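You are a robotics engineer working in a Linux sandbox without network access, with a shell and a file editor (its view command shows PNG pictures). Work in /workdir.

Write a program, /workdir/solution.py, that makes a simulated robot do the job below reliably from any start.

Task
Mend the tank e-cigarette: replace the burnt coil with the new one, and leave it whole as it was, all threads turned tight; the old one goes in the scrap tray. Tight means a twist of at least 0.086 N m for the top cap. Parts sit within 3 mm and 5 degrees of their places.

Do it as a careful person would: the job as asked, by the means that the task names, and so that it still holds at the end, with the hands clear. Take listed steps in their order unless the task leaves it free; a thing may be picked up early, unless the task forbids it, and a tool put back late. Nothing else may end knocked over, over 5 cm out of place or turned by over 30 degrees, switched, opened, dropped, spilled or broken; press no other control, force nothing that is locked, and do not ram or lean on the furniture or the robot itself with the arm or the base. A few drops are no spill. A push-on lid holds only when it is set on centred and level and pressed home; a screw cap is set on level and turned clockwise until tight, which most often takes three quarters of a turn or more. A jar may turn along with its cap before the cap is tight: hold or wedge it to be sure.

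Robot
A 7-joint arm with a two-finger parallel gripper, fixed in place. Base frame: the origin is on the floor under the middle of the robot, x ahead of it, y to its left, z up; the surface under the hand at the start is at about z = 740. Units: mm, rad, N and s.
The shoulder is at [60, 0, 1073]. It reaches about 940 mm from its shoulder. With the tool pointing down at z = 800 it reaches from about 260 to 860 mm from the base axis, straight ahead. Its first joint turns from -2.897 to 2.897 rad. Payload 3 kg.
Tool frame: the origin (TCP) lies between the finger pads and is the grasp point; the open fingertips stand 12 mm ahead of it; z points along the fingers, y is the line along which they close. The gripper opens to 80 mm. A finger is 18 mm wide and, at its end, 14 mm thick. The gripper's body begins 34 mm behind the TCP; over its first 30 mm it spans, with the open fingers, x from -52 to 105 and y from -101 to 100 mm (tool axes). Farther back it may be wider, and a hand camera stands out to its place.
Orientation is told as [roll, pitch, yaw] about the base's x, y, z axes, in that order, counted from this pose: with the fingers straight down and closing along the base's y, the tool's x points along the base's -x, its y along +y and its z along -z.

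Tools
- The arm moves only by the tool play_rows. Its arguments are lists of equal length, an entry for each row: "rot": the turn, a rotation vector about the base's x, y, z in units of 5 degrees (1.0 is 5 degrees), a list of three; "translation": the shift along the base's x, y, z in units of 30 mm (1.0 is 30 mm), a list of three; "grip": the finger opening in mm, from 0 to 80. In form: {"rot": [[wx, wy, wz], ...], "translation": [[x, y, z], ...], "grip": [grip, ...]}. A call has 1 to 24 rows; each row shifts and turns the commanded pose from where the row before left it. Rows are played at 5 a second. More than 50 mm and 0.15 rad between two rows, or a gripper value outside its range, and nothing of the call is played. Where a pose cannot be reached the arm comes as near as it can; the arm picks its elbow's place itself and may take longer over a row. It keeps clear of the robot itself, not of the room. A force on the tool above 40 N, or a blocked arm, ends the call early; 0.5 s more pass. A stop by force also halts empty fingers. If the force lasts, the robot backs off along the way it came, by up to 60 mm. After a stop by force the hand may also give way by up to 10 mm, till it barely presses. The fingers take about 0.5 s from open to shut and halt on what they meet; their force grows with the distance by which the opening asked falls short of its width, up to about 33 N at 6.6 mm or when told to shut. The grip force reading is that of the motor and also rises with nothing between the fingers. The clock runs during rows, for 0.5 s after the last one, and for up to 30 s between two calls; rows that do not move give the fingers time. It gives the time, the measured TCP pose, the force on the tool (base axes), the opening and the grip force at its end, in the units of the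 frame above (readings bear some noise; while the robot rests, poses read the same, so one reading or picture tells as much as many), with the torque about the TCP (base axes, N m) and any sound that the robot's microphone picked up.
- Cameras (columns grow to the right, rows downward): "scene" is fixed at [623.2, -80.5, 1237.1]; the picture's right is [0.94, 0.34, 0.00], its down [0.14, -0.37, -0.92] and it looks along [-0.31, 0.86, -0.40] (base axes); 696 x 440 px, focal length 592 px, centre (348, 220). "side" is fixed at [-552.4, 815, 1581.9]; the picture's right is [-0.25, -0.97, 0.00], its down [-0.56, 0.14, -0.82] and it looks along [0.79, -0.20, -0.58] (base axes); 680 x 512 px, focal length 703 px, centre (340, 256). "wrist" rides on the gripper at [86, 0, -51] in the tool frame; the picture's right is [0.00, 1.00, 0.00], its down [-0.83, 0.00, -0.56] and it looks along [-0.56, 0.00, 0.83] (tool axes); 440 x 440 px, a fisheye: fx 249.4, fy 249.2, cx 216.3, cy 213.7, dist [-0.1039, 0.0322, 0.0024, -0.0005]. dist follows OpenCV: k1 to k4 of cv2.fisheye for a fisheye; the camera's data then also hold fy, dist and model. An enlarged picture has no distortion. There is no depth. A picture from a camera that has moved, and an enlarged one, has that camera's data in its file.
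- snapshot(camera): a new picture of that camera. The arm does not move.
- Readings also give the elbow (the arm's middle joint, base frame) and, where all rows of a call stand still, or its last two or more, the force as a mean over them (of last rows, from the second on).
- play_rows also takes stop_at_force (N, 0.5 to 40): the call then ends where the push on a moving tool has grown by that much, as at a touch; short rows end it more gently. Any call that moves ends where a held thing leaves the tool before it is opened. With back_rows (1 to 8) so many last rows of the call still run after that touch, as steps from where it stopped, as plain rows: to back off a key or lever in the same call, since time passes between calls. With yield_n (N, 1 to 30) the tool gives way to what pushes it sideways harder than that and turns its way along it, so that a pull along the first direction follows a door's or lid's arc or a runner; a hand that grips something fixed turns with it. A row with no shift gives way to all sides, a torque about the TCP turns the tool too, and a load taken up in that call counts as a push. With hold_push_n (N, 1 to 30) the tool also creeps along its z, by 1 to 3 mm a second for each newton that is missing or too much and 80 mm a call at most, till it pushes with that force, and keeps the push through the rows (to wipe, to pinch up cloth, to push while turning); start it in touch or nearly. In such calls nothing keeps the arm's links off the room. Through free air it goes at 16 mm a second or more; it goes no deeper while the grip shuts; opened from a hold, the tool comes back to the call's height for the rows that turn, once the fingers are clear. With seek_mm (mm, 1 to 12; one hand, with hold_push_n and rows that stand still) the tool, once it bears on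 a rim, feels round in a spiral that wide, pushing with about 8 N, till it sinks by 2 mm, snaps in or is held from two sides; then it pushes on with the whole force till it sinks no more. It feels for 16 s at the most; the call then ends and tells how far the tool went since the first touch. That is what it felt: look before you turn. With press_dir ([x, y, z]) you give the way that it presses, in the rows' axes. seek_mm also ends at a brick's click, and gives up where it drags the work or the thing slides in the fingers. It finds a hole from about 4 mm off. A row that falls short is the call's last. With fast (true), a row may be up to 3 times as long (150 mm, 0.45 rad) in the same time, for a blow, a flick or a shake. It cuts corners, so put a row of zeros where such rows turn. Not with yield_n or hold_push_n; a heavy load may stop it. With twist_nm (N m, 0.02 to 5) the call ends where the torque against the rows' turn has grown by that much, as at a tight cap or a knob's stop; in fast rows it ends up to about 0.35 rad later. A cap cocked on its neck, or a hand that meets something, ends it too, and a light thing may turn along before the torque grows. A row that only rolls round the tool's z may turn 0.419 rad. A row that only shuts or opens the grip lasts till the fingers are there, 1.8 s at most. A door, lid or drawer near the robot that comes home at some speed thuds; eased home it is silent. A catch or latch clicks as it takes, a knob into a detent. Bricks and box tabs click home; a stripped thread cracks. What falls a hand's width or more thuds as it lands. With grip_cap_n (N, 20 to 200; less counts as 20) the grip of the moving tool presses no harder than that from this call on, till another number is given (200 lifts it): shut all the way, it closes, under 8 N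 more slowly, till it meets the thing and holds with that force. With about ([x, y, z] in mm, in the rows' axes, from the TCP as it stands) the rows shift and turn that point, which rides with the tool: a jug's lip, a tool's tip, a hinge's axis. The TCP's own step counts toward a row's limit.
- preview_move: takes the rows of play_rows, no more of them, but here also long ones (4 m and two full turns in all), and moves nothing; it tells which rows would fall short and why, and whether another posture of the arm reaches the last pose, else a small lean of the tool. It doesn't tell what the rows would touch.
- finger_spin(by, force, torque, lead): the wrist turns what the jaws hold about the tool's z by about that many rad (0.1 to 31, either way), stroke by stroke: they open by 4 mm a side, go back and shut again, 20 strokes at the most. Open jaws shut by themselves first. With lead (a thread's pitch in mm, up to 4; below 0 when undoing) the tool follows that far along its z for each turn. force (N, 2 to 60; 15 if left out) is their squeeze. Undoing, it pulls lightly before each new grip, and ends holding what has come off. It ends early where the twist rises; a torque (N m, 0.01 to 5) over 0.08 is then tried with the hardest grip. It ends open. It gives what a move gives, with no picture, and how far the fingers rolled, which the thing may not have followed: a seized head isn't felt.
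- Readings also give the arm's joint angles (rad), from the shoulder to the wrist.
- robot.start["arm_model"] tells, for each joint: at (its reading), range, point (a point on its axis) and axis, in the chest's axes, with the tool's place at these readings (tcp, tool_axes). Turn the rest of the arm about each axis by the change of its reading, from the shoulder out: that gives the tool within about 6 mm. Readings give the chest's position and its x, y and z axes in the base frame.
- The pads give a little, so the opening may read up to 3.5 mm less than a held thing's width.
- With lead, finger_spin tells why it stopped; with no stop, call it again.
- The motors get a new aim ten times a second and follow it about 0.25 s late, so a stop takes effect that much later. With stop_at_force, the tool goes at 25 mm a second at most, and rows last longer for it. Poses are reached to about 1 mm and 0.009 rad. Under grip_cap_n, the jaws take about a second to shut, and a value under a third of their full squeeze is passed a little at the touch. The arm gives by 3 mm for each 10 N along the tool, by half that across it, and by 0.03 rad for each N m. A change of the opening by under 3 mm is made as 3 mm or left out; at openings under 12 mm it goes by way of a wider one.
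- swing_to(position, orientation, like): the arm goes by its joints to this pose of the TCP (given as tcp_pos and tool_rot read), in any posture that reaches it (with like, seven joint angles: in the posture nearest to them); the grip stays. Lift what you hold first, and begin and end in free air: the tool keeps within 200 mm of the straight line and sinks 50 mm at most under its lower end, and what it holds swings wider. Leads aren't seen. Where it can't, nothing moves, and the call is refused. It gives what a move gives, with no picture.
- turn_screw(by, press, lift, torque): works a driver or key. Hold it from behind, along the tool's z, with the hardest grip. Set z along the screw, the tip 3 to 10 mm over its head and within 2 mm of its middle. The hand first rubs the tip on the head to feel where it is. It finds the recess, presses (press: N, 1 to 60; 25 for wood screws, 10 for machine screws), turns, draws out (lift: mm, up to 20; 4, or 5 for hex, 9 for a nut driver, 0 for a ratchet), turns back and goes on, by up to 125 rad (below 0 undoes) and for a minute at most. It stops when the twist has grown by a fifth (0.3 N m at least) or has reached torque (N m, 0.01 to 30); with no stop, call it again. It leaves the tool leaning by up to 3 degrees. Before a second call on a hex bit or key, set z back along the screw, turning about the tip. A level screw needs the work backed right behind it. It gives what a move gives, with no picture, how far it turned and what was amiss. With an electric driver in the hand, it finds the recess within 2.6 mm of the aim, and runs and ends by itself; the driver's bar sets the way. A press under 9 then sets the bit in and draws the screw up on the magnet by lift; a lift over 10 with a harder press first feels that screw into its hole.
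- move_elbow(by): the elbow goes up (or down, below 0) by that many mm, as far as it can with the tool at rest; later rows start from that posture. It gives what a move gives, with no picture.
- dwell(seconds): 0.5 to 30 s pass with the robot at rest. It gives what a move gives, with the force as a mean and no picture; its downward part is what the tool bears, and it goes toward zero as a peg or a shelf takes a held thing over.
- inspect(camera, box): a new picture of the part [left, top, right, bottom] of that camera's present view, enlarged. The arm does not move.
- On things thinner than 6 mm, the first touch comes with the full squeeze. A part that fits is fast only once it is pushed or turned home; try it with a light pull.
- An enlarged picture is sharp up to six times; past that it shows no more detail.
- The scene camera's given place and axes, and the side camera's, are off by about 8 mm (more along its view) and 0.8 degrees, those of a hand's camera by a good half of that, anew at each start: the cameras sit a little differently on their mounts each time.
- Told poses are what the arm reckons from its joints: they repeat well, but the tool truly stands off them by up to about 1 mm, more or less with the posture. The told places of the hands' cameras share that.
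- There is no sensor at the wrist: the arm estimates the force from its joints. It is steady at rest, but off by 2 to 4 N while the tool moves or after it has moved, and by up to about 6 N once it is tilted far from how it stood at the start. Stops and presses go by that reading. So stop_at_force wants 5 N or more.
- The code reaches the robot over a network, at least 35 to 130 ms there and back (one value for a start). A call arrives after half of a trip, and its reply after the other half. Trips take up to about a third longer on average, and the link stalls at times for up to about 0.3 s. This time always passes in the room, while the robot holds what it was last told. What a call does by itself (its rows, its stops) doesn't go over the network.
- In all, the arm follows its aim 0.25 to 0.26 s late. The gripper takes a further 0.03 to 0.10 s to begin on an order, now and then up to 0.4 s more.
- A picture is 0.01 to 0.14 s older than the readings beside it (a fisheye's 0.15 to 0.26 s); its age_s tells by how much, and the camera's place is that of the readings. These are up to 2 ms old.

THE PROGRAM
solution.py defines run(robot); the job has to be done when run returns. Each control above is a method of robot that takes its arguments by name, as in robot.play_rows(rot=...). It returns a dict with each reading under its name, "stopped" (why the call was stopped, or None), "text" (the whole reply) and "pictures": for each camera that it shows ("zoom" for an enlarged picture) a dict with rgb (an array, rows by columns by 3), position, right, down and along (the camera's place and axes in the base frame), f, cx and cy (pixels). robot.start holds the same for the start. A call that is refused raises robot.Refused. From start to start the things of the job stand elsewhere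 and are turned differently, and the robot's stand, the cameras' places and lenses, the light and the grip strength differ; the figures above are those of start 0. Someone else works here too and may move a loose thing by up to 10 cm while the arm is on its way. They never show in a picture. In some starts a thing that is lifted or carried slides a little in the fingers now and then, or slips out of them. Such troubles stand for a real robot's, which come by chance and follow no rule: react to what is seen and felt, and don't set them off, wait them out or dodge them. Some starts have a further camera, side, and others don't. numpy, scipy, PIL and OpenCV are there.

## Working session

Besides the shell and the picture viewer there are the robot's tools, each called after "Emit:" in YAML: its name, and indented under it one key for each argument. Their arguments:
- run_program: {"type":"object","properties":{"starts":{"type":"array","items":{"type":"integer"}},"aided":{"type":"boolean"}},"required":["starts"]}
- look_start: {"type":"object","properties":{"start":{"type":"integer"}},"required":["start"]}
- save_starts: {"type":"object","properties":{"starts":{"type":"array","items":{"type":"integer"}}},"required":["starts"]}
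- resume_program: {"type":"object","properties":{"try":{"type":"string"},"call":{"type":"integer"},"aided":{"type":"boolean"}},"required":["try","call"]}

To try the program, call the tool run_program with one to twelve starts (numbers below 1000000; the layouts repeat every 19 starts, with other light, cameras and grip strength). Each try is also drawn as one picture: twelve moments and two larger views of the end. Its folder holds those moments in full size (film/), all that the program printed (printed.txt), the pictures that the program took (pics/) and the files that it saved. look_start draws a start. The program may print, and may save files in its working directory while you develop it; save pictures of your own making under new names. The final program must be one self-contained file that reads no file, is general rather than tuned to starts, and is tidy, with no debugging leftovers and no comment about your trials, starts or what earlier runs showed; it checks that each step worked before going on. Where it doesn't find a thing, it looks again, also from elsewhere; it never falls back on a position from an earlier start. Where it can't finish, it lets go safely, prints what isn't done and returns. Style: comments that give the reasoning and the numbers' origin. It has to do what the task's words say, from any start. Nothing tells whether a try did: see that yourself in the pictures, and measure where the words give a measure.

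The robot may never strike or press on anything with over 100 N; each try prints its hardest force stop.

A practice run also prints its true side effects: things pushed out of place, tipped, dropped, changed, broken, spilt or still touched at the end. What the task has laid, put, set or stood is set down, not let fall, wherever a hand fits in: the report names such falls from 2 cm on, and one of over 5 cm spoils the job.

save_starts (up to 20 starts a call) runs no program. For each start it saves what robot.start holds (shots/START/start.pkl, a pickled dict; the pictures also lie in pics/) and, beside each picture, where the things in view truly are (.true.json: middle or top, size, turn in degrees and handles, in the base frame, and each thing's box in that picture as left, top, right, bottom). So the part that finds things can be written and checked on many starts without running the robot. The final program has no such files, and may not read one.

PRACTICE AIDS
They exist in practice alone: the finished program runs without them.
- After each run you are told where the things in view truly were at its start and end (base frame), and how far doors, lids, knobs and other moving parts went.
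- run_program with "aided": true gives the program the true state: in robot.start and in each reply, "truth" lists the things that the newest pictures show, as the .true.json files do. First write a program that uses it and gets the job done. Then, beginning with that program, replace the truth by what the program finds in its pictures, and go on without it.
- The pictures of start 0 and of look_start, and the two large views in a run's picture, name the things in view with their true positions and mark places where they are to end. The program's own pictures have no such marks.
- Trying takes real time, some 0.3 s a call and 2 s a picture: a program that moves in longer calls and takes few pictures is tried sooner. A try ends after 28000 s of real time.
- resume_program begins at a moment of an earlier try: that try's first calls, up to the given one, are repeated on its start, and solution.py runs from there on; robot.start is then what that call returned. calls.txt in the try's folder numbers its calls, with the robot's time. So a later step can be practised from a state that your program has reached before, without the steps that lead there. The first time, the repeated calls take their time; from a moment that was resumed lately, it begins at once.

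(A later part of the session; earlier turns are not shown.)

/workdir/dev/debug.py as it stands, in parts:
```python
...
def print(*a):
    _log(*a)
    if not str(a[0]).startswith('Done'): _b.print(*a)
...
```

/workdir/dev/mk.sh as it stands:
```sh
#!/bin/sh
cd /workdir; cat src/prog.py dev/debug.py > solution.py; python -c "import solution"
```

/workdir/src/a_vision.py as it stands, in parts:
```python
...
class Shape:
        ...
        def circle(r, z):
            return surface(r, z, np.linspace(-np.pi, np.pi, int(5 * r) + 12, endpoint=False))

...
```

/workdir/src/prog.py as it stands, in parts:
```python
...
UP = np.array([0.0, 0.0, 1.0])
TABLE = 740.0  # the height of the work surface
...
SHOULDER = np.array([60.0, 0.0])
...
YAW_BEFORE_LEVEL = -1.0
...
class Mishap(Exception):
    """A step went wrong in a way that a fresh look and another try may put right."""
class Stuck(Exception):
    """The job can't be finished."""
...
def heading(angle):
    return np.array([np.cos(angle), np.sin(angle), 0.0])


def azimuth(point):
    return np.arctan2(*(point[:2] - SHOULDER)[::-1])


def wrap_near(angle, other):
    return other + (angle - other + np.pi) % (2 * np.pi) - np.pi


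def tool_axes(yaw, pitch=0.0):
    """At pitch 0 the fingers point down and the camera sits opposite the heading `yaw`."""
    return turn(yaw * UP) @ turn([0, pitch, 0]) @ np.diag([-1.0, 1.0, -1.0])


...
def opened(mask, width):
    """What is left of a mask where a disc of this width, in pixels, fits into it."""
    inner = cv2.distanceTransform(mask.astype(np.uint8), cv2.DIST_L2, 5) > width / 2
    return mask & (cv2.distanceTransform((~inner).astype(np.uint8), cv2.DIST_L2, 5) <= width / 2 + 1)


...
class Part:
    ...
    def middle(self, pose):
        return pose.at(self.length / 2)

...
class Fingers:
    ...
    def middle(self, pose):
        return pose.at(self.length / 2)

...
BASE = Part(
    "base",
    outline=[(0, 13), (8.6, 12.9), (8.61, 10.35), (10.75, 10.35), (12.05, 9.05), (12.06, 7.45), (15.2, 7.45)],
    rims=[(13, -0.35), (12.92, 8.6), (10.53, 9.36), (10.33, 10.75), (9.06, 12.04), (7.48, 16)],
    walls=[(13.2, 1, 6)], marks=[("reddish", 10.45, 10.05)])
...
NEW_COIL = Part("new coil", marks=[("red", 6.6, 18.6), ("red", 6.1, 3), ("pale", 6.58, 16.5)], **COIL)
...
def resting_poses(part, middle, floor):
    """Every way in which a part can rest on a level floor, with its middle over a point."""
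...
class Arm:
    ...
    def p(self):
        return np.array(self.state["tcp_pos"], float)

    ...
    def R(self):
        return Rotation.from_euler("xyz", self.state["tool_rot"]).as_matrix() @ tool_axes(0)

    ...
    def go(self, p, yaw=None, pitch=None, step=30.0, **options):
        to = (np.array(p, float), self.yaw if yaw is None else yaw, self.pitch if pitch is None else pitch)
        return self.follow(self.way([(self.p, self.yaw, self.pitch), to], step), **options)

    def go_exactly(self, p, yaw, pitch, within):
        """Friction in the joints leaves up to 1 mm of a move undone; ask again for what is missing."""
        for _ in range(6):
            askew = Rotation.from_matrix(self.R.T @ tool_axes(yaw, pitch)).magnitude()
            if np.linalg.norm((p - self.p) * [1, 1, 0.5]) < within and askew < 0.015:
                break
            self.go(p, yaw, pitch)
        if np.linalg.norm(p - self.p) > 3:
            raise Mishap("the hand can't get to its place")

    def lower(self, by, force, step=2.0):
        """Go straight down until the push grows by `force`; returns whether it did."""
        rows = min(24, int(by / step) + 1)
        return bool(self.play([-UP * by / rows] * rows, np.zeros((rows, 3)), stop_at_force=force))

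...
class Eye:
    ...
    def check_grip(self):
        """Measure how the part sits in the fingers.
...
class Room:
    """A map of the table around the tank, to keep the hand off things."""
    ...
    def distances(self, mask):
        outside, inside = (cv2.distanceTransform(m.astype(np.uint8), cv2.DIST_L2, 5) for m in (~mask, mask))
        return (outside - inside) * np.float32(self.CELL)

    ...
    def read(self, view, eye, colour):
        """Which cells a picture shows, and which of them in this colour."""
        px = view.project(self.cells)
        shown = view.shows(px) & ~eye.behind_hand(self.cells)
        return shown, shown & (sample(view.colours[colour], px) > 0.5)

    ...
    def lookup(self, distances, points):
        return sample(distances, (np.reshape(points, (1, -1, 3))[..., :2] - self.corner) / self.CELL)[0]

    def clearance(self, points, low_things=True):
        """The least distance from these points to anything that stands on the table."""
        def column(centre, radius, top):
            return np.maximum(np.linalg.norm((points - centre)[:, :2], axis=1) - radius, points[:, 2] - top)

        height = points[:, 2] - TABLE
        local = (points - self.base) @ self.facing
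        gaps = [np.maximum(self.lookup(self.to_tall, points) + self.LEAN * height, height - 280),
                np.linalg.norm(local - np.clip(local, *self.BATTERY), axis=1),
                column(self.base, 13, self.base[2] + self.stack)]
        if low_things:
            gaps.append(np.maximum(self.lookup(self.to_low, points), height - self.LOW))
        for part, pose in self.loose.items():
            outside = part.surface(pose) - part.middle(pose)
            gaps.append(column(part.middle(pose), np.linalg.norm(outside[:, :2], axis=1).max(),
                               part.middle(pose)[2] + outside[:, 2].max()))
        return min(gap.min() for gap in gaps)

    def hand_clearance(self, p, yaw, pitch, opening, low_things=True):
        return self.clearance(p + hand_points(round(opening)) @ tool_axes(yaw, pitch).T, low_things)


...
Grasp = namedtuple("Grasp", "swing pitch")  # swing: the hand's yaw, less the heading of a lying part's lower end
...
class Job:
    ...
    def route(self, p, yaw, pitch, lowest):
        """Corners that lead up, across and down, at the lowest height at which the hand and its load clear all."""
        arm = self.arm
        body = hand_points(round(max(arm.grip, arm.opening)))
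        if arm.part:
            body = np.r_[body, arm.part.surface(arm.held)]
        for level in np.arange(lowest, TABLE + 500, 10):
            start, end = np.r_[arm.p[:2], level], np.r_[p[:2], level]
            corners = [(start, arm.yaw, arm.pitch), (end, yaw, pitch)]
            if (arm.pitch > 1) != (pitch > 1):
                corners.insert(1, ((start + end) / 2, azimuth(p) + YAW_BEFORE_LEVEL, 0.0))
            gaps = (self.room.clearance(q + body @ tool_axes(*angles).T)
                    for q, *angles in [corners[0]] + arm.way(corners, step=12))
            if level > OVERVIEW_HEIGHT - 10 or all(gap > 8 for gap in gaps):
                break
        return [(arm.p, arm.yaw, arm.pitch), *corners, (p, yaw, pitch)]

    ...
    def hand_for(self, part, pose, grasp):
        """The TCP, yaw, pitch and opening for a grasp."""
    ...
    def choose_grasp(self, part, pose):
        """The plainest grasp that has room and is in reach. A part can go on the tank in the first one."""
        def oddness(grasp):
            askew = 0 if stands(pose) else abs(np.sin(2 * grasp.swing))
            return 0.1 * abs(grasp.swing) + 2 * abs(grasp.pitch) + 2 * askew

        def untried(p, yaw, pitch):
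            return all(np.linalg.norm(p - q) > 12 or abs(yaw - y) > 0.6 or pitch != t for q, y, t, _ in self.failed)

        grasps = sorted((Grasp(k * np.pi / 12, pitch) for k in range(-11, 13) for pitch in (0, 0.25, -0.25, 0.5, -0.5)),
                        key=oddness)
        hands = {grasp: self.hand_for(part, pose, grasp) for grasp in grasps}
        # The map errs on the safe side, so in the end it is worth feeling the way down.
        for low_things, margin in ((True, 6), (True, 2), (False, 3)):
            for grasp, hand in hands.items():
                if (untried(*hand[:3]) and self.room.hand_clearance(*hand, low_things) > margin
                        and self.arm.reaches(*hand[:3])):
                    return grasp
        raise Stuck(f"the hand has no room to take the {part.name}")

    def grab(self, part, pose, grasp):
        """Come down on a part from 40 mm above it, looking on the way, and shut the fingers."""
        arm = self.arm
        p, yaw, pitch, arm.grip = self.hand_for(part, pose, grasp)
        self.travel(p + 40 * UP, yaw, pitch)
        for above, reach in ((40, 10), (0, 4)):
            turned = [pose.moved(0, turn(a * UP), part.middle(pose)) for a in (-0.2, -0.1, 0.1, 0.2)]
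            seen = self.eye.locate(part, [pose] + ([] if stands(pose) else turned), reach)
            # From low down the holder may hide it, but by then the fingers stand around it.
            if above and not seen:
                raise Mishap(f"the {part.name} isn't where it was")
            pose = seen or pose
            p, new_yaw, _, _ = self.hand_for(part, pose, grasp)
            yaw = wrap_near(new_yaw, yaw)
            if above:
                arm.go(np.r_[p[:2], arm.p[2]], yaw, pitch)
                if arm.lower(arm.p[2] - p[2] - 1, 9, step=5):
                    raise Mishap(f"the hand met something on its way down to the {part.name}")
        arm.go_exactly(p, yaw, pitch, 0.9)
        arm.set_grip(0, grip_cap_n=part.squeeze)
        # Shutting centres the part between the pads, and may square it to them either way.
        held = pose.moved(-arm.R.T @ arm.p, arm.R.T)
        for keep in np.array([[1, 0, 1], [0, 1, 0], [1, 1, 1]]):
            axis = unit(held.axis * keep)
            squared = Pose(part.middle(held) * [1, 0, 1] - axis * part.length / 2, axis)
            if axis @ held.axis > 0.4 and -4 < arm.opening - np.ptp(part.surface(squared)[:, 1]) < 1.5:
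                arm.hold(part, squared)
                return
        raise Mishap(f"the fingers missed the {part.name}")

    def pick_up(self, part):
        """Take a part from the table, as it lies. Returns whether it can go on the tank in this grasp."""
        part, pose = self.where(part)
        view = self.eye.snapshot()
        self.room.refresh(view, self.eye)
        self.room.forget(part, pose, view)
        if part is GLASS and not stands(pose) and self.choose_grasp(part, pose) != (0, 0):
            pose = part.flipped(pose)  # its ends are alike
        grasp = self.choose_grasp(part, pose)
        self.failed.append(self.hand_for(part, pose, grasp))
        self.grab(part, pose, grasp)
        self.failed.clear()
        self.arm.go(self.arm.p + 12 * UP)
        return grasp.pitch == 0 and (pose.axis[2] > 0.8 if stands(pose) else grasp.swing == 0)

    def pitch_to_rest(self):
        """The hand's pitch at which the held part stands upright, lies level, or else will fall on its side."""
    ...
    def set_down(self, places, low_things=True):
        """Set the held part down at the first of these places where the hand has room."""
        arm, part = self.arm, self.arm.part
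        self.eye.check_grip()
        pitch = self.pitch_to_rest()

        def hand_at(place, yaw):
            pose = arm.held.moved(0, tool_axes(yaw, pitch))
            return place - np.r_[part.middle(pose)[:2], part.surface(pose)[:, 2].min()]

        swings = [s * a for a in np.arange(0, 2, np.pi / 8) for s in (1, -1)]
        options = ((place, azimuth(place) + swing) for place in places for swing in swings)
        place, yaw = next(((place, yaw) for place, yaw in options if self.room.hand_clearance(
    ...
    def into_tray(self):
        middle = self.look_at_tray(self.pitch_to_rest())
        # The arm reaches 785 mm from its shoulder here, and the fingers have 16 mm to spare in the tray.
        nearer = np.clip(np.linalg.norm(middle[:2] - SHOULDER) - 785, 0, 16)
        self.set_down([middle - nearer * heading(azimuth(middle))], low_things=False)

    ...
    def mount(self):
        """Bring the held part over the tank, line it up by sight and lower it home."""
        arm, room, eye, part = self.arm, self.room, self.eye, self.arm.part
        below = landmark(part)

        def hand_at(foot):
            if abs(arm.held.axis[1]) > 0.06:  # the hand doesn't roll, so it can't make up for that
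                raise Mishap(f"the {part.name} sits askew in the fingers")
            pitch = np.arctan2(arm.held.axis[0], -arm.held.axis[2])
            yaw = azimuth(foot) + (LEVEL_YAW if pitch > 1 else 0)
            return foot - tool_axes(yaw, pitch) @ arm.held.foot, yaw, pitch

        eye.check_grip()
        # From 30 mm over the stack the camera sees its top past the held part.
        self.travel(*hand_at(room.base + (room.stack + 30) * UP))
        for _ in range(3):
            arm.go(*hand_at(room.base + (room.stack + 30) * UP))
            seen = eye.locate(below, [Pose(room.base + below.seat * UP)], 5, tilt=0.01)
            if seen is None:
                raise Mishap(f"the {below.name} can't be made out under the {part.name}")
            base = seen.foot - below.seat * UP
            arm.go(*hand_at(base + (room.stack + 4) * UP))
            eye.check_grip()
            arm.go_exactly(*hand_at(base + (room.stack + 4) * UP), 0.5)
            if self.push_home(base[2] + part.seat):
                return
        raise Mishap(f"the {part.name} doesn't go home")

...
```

View /tmp/m.png

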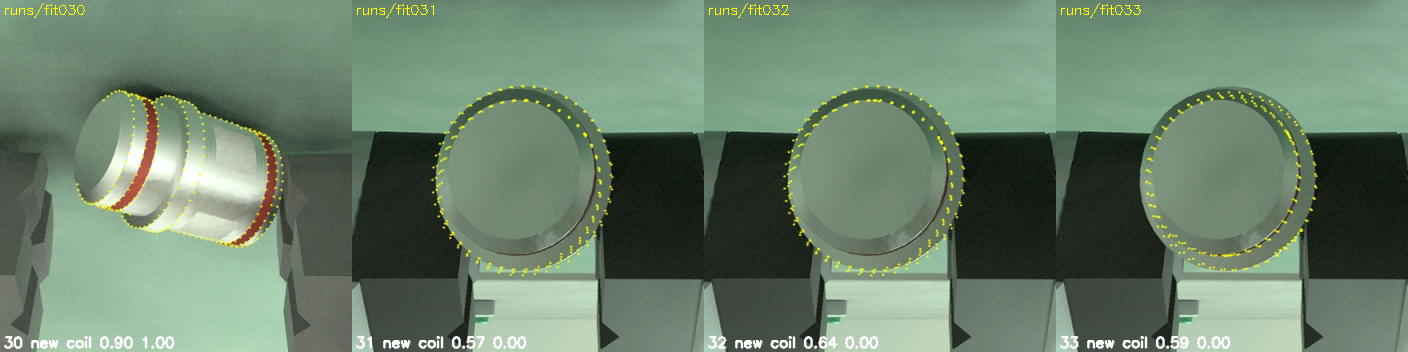

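```bash
cd /workdir; python - <<'E'
s=open('src/prog.py').read()
def rep(a,b):
    global s
    assert s.count(a)==1,(s.count(a),a)
    s=s.replace(a,b)
rep('''        for _ in range(6):
            askew = Rotation.from_matrix(self.R.T @ tool_axes(yaw, pitch)).magnitude()
            if np.linalg.norm((p - self.p) * [1, 1, 0.5]) < within and askew < 0.015:
                break
            self.go(p, yaw, pitch)
        if np.linalg.norm(p - self.p) > 3:
            raise Mishap("the hand can't get to its place")
''','''        def near(mm, rad):
            askew = Rotation.from_matrix(self.R.T @ tool_axes(yaw, pitch)).magnitude()
            return np.linalg.norm((p - self.p) * [1, 1, 0.5]) < mm and askew < rad

        for _ in range(6):
            if not near(within, 0.015):
                self.go(p, yaw, pitch)
        if not near(3, 0.1):
            raise Mishap("the hand can't get to its place")
''')
rep('''                corners.insert(1, ((start + end) / 2, azimuth(p) + YAW_BEFORE_LEVEL, 0.0))
            gaps''','''                corners.insert(1, ((start + end) / 2, azimuth(p) + YAW_BEFORE_LEVEL, 0.0))
            elif past_easy_reach(p) > 0:  # turn the hand before the arm is stretched
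                corners.insert(1, (end - past_easy_reach(p) * heading(azimuth(p)), yaw, pitch))
            gaps''')
rep('''def wrap_near(angle, other):''','''def past_easy_reach(point):
    """Pointing down, the hand gets 780 mm from the shoulder in any case, and up to 840 when low."""
    return np.linalg.norm(point[:2] - SHOULDER) - 780


def wrap_near(angle, other):''')
rep('''        # The arm reaches 785 mm from its shoulder here, and the fingers have 16 mm to spare in the tray.
        nearer = np.clip(np.linalg.norm(middle[:2] - SHOULDER) - 785, 0, 16)
''','''        nearer = np.clip(past_easy_reach(middle), 0, 16)  # the fingers have that much to spare in the tray
''')
rep('''        local = (points - self.base) @ self.facing
''','''        local = (points - self.base) @ self.facing
        past_battery = np.maximum(self.BATTERY[0] - local, local - self.BATTERY[1])
''')
rep('''                np.linalg.norm(local - np.clip(local, *self.BATTERY), axis=1),
''','''                np.linalg.norm(past_battery.clip(min=0), axis=1) + past_battery.max(1).clip(max=0),
''')
rep('''"""The least distance from these points to anything that stands on the table."""''','''"""The least distance from these points to anything that stands on the table; below 0 inside it."""''')
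old=s[s.index("        def untried(p, yaw, pitch):"):s.index('        raise Stuck(f"the hand has no room')]
rep(old,'''        def untried(p, yaw, pitch):
            return all(np.linalg.norm(p - q) > 12 or abs(yaw - y) > 0.6 or abs(pitch - t) > 0.2
                       for q, y, t, _ in self.failed)

        reaches = lru_cache(None)(lambda grasp: self.arm.reaches(*self.hand_for(part, pose, grasp)[:3]))
        # The map and the hand's boxes err on the safe side, so in the end it is worth feeling the way down.
        for n, low_things, margin in ((2, True, 6), (2, True, 2), (4, True, 2), (4, False, 3), (4, False, 0),
                                      (4, False, -4)):
            grasps = [Grasp(np.pi * k / (6 * n), 0.5 * j / n)
                      for k in range(1 - 6 * n, 1 + 6 * n) for j in range(-n, n + 1)]
            for grasp in sorted(grasps, key=oddness):
                hand = self.hand_for(part, pose, grasp)
                if untried(*hand[:3]) and self.room.hand_clearance(*hand, low_things) > margin and reaches(grasp):
                    return grasp
''')
rep('''                arm.go(np.r_[p[:2], arm.p[2]], yaw, pitch)
                if arm.lower(arm.p[2] - p[2] - 1''','''                arm.go_exactly(np.r_[p[:2], arm.p[2]], yaw, pitch, 1.2)
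                if arm.lower(arm.p[2] - p[2] - 1''')
rep('''        self.failed.clear()
        self.arm.go(self.arm.p + 12 * UP)
''','''        self.arm.go(self.arm.p + 12 * UP)
        self.eye.check_grip()
        self.failed.clear()
''')
rep('''        eye.check_grip()
        # From 30 mm over''','''        # From 30 mm over''')
open('src/prog.py','w').write(s)
E
dev/mk.sh; grep -n "failed" src/prog.py
```

```text
873:        self.failed = []  # the poses of the hand in which it has tried in vain to take a part up
1089:                       for q, y, t, _ in self.failed)
1142:        self.failed.append(self.hand_for(part, pose, grasp))
1146:        self.failed.clear()
```

Emit:
run_program:
  starts: [609,603,508,527]
  aided: true

```text
start 609: the program ran to its end; ended at 384 s after 190 calls; force stops 0; side effects: none; picture: runs/042_start609/film.png
truly, at the start (base frame, mm): tank glass middle [389.0, 530.0, 846.0], turned -45.0 degrees; new coil middle [460.0, 517.0, 747.0], turned -146.0 degrees; top cap middle [389.0, 530.0, 855.0], turned -45.0 degrees; mouthpiece middle [389.0, 530.0, 877.0], turned -45.0 degrees; scrap tray top [315.0, 464.0, 744.0], turned -97.0 degrees
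truly, at the end (base frame, mm): tank glass middle [389.0, 531.0, 846.0], turned -43.0 degrees; new coil middle [389.0, 530.0, 844.0], turned -74.0 degrees; top cap middle [389.0, 530.0, 855.0], turned -154.0 degrees; mouthpiece middle [389.0, 530.0, 877.0], turned -154.0 degrees; burnt coil middle [316.0, 466.0, 754.0], turned -42.0 degrees; scrap tray top [315.0, 464.0, 744.0], turned -97.0 degrees; returned e-cigarette middle [383.0, 537.0, 793.0], turned -44.0 degrees; scrap tray middle [315.0, 464.0, 751.0], turned -97.0 degrees; tank leaflet middle [628.0, 597.0, 873.0], turned -30.0 degrees; coil block middle [502.0, 403.0, 748.0], turned -45.0 degrees

start 603: the program ran to its end; ended at 385 s after 195 calls; force stops 0; side effects: none; picture: runs/042_start603/film.png
truly, at the start (base frame, mm): tank glass middle [460.0, 601.0, 846.0], turned -45.0 degrees; new coil middle [369.0, 748.0, 747.0], turned 146.0 degrees; top cap middle [460.0, 601.0, 855.0], turned -45.0 degrees; mouthpiece middle [460.0, 601.0, 877.0], turned -45.0 degrees; scrap tray top [372.0, 559.0, 744.0], turned 46.0 degrees
truly, at the end (base frame, mm): tank glass middle [460.0, 601.0, 846.0], turned -46.0 degrees; new coil middle [460.0, 601.0, 845.0], turned -68.0 degrees; top cap middle [460.0, 601.0, 855.0], turned 110.0 degrees; mouthpiece middle [460.0, 601.0, 877.0], turned 110.0 degrees; burnt coil middle [374.0, 560.0, 754.0], turned -41.0 degrees; scrap tray top [372.0, 559.0, 744.0], turned 46.0 degrees; returned e-cigarette middle [453.0, 607.0, 793.0], turned -44.0 degrees; scrap tray middle [372.0, 559.0, 751.0], turned 46.0 degrees; coil block middle [573.0, 474.0, 748.0], turned -45.0 degrees; tank leaflet middle [713.0, 747.0, 873.0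], turned -49.0 degrees

start 508: the program ran to its end; ended at 395 s after 195 calls; force stops 0; side effects: none; picture: runs/042_start508/film.png
truly, at the start (base frame, mm): tank glass middle [460.0, 601.0, 846.0], turned -45.0 degrees; new coil middle [369.0, 748.0, 747.0], turned 146.0 degrees; top cap middle [460.0, 601.0, 855.0], turned -45.0 degrees; mouthpiece middle [460.0, 601.0, 877.0], turned -45.0 degrees; scrap tray top [372.0, 559.0, 744.0], turned 46.0 degrees; scrap tray middle [372.0, 559.0, 751.0], turned 46.0 degrees; returned e-cigarette middle [453.0, 607.0, 793.0], turned -45.0 degrees
truly, at the end (base frame, mm): tank glass middle [459.0, 601.0, 846.0], turned -35.0 degrees; new coil middle [459.0, 601.0, 845.0], turned -72.0 degrees; top cap middle [459.0, 601.0, 855.0], turned 102.0 degrees; mouthpiece middle [459.0, 601.0, 877.0], turned 102.0 degrees; burnt coil middle [373.0, 560.0, 754.0], turned -41.0 degrees; scrap tray top [372.0, 559.0, 744.0], turned 46.0 degrees; returned e-cigarette middle [453.0, 608.0, 793.0], turned -45.0 degrees; scrap tray middle [372.0, 559.0, 751.0], turned 46.0 degrees; coil block middle [573.0, 474.0, 748.0], turned -45.0 degrees; tank leaflet middle [713.0, 747.0, 873.0], turned -49.0 degrees

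start 527: the program ran to its end; ended at 417 s after 219 calls; force stops 0; side effects: none; picture: runs/042_start527/film.png
truly, at the start (base frame, mm): tank glass middle [460.0, 601.0, 846.0], turned -45.0 degrees; new coil middle [369.0, 748.0, 747.0], turned 146.0 degrees; top cap middle [460.0, 601.0, 855.0], turned -45.0 degrees; mouthpiece middle [460.0, 601.0, 877.0], turned -45.0 degrees; scrap tray top [372.0, 559.0, 744.0], turned 46.0 degrees
truly, at the end (base frame, mm): tank glass middle [459.0, 601.0, 846.0], turned -44.0 degrees; new coil middle [460.0, 601.0, 845.0], turned -68.0 degrees; top cap middle [460.0, 601.0, 855.0], turned 142.0 degrees; mouthpiece middle [460.0, 601.0, 877.0], turned 142.0 degrees; burnt coil middle [374.0, 561.0, 754.0], turned -40.0 degrees; scrap tray top [372.0, 559.0, 744.0], turned 46.0 degrees; returned e-cigarette middle [453.0, 607.0, 793.0], turned -44.0 degrees; scrap tray middle [372.0, 559.0, 751.0], turned 46.0 degrees; coil block middle [573.0, 474.0, 748.0], turned -45.0 degrees; tank leaflet middle [713.0, 747.0, 873.0], turned -49.0 degrees
While trying to take off the top cap: the top cap holds on.
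```

```bash
cd /workdir; python dev/scan.py runs/042_start* | cut -c1-330; awk '/Done: find/{f=1} f{print; n++} n>26{exit}' runs/042_start527/log.txt | cut -c1-330; awk '/Done: put the burnt/{f=1} f{print; n++} n>16{exit}' runs/042_start609/log.txt | cut -c1-170
```

```text
042_start508 | t19 reach, t22 reach, spin-16.2, t169 pop, t194 reach, t248 snap, spin15.88 | fin 0.94/0.95 top 0.74/0.92 new 0.64/0.42 gla 0.73/1.00 bas 0.75/0.90 bur 0.79/1.00 mou 0.85/0.95
042_start527 | t21 reach, t23 reach, spin-9.94, t80 the top cap holds on., spin-6.80, t157 slid [ 0.78  0.25  1.88 -0.02 -0.01  0.  ], t201 pop, t229 reach, t278 snap, spin15.9 | fin 0.92/0.94 top 0.79/0.94 new 0.65/0.29 gla 0.71/0.93 bas 0.75/0.85 bur 0.81/1.00 mou 0.87/0.99
042_start603 | t20 reach, t26 reach, spin-16.2, t137 slid [ 0.07  0.05  1.32  0.   -0.    0.  ], t160 pop, t191 reach, t238 slid [ 0.25  0.    0.76 -0.   -0.    0.02], t243 snap, spin16.07 | fin 0.93/0.96 top 0.74/0.73 new 0.63/0.39 gla 0.77/1.00 bas 0.76/0.98 bur 0.79/1.00 mou 0.84/0.99
042_start609 | spin-16.4, t165 pop, t240 snap, spin15.79 | fin 0.97/0.96 top 0.75/0.96 new 0.68/0.50 gla 0.72/1.00 bas 0.74/0.78 bur 0.78/1.00 mou 0.87/0.96
Done: find the e-cigarette, the tray and the new coil
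 21 t=30 play_r n=4  p=[458.8, 602.5, 918.9] q7=0.06 o=44.0 F=[1.0, 0.3, 0.8] 
   fit007 top cap    n=4 reach=5 foot [459.33 602.22 838.05] axis [-0.003 -0.008  1.   ] edges 0.87 colour 0.99  (5.6 px/mm, 0.5s)
 23 t=32 play_r n=4  p=[459.1, 601.5, 911.0] q7=0.06 o=40.0 F=[0.5, 1.0, 1.0] 
   fit008 top cap    n=1 reach=10 foot [459.55 601.9  838.21] axis [-0.004 -0.007  1.   ] edges 0.83 colour 1.00  (4.9 px/mm, 0.2s)
 25 t=34 play_r n=8 {'stop_at_force': 9} p=[459.1, 602.0, 872.7] q7=0.06 o=40.0 F=[1.0, 0.7, 1.1] 
   fit009 top cap    n=1 reach=4 foot [459.44 601.9  838.24] axis [-0.003 -0.007  1.   ] edges 0.86 colour 1.00  (4.7 px/mm, 0.2s)
 27 t=36 play_r n=3 {'grip_cap_n': 33} p=[459.4, 602.2, 873.1] q7=0.05 o=25.3 F=[-0.4, 0.1, 0.2] 
 28 t=72 finger n=0 {'by': -20, 'force': 25, 'lead': -0.85} p=[461.2, 601.2, 877.9] q7=-3.33 o=25.3 F=[1.2, 0.9, -3.8] fingers rolled: -9.948 strokes: 4 stopped: it has come off its thread and is still held
 29 t=73 play_r n=3 {'grip_cap_n': 33} p=[461.1, 601.2, 877.8] q7=-3.33 o=25.3 F=[1.4, 1.0, -3.8] 
 30 t=74 play_r n=3  p=[460.2, 601.4, 883.3] q7=-3.33 o=25.3 F=[0.9, 1.3, -2.0] 
   fit010 glass      n=12 reach=2 foot [459.99 601.26 842.62] axis [ 0.002 -0.022  1.   ] edges 0.79 colour 0.99  (7.4 px/mm, 0.4s)
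 32 t=78 play_r n=13 {'stop_at_force': 6} p=[460.5, 601.2, 873.4] q7=-3.33 o=25.3 F=[-0.6, 0.1, 3.6] 
 33 t=79 play_r n=21 {'stop_at_force': 8} p=[460.2, 601.6, 873.4] q7=-3.32 o=25.3 F=[-0.8, 0.3, 1.9] stopped in row 4: the force on the tool changed by as much as was asked; the commanded pose now lies on the row's line, as far along as the tool got
 34 t=80 play_r n=3  p=[461.3, 601.2, 873.4] q7=-3.33 o=39.3 F=[-0.5, 0.7, 0.8] 
While trying to take off the top cap: the top cap holds on.
 35 t=82 play_r n=3  p=[461.3, 601.2, 873.4] q7=-3.33 o=53.3 F=[-0.8, 1.0, 0.8] 
 36 t=83 play_r n=3  p=[460.7, 601.1, 918.5] q7=-3.34 o=53.3 F=[1.3, 1.5, 0.4] 
 37 t=88 play_r n=24  p=[461.1, 600.6, 918.3] q7=-0.62 o=44.3 F=[0.5, -0.4, 0.0] 
 38 t=91 play_r n=8  p=[461.5, 600.9, 918.2] q7=0.08 o=44.3 F=[1.2, 1.0, 0.9] 
   fit011 top cap    n=4 reach=5 foot [459.85 601.59 839.84] axis [-0.005 -0.01   1.   ] edges 0.85 colour 1.00  (5.7 px/mm, 0.5s)
 40 t=93 play_r n=4  p=[459.3, 601.7, 912.9] q7=0.08 o=39.3 F=[1.9, 1.3, 0.3] 
   fit012 top cap    n=1 reach=10 foot [459.65 601.7  838.91] axis [-0.005 -0.009  1.   ] edges 0.83 colour 0.99  (4.9 px/mm, 0.2s)
 42 t=95 play_r n=8 {'stop_at_force': 9} p=[458.9, 601.2, 874.2] q7=0.09 o=39.3 F=[0.5, 0.5, 1.9] 
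   fit013 top cap    n=1 reach=4 foot [459.45 601.43 839.41] axis [-0.003 -0.008  1.   ] edges 0.85 colour 1.00  (4.8 px/mm, 0.2s)
 44 t=97 play_r n=3 {'grip_cap_n': 33} p=[458.9, 601.2, 874.3] q7=0.09 o=25.0 F=[0.8, 0.7, 1.8] 
 45 t=99 play_r n=9  p=[458.8, 601.8, 876.3] q7=-0.82 o=25.0 F=[-0.2, 1.3, -1.6] 
Done: put the burnt coil in the tray
 95 t=190 play_r n=9  p=[460.0, 516.2, 890.6] q7=0.10 o=59.8 F=[-1.7, -1.6, 1.6] 
   fit032 new coil   n=38 reach=14 foot [468.5  522.14 747.  ] axis [-0.829 -0.556 -0.052] edges 0.78 colour 1.00  (6.6 px/mm, 1.3s)
 99 t=195 play_r n=9  p=[455.5, 513.6, 793.5] q7=0.38 o=28.9 F=[-1.8, -0.2, 0.7] 
   fit033 new coil   n=5 reach=10 foot [468.85 522.19 747.36] axis [-0.829 -0.556 -0.053] edges 0.84 colour 1.00  (8.6 px/mm, 0.6s)
101 t=198 play_r n=8 {'stop_at_force': 9} p=[455.6, 513.3, 756.5] q7=0.38 o=28.9 F=[-2.5, 0.1, 4.6] 
   fit034 new coil   n=5 reach=4 foot [468.78 522.13 747.21] axis [-0.829 -0.556 -0.056] edges 0.87 colour 1.00  (10.7 px/mm, 0.5s)
103 t=199 play_r n=2  p=[455.9, 513.5, 754.0] q7=0.38 o=28.9 F=[-2.1, -0.6, 0.8] 
104 t=201 play_r n=3 {'grip_cap_n': 33} p=[455.9, 513.4, 753.9] q7=0.38 o=13.3 F=[-1.8, -1.0, 1.2] 
105 t=202 play_r n=2  p=[455.8, 513.4, 766.3] q7=0.38 o=13.3 F=[0.0, -0.4, -1.2] 
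   fit035 new coil   n=3 reach=4 foot [468.49 522.05 760.28] axis [-0.825 -0.563 -0.051] edges 0.90 colour 0.78  (10.0 px/mm, 0.3s)
      held [-16.     0.09   4.03] [ 0.984 -0.006  0.177]
   fit036 new coil   n=3 reach=4 foot [468.47 522.05 760.3 ] axis [-0.825 -0.563 -0.051] edges 0.88 colour 0.78  (10.0 px/mm, 0.3s)
      held [-15.98   0.1    4.  ] [ 0.984 -0.006  0.177]
109 t=205 play_r n=9  p=[534.4, 468.0, 766.4] q7=0.09 o=13.3 F=[-1.4, 0.7, 0.9] 
   fit037 new coil   n=3 reach=4 foot [545.02 478.61 759.67] axis [-0.709 -0.705 -0.002] edges 0.89 colour 0.78  (10.0 px/mm, 0.3s)
      held [-15.96   0.09   4.  ] [ 0.984 -0.005  0.177]
```

```bash
cd /workdir; cat > dev/t18.py <<'E'
import sys,time; sys.path.insert(0,'dev'); from rp import *
from multiprocessing import Pool
m=cv2.imread('runs/040_start609/map.png')[::-1]
base=np.array([389.,530,825.3]); room=Room(base)
room.bare=m[...,1]>0
room.to_tall=room.distances(opened(~room.bare,55)); 
room.votes[27]=1
room.stack=BASE.top
room.bare|=np.linalg.norm(room.cells[...,:2]-[460,517],axis=2)<22
room.to_low=room.distances(opened(~room.bare,3))
j=Job.__new__(Job); j.room=room; j.failed=[]; j.arm=FA(); j.arm.reaches=lambda *a:True
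def f(seed):
    r=np.random.default_rng(seed)
    while True:
        p=np.r_[base[:2]+r.uniform(-150,150,2),747]
        if room.lookup(room.to_low,p)[0]>12: break
    pose=resting_poses(NEW_COIL,p,TABLE)[2+r.integers(36)]
    t=time.process_time()
    try: g=j.choose_grasp(NEW_COIL,pose); c=room.hand_clearance(*j.hand_for(NEW_COIL,pose,g),False); cl=room.hand_clearance(*j.hand_for(NEW_COIL,pose,g),True)
    except Stuck: g=None; c=cl=-99
    return p,g,c,cl,time.process_time()-t
with Pool(8) as P: R=P.map(f,range(500))
im=cv2.resize((room.to_low<0).astype(np.uint8)*90,None,fx=6,fy=6,interpolation=0); im=np.dstack([im]*3)
for p,g,c,cl,t in R:
    col=(0,0,255) if g is None else (0,160,255) if min(c,cl)<2 else (0,255,0) if g==(0,0) else (255,200,0)
    cv2.circle(im,tuple(((p[:2]-room.corner)*3).astype(int)),5,col,-1)
cv2.imwrite('/tmp/m.png',im[940:1940,940:1940][::-1])
print(sum(r[1] is None for r in R),max(r[4] for r in R))
E
nproc; time python dev/t18.py
```

```text
2
26 1.5148855680000004
real	0m57.196s
user	1m50.156s
sys	0m0.215s
```

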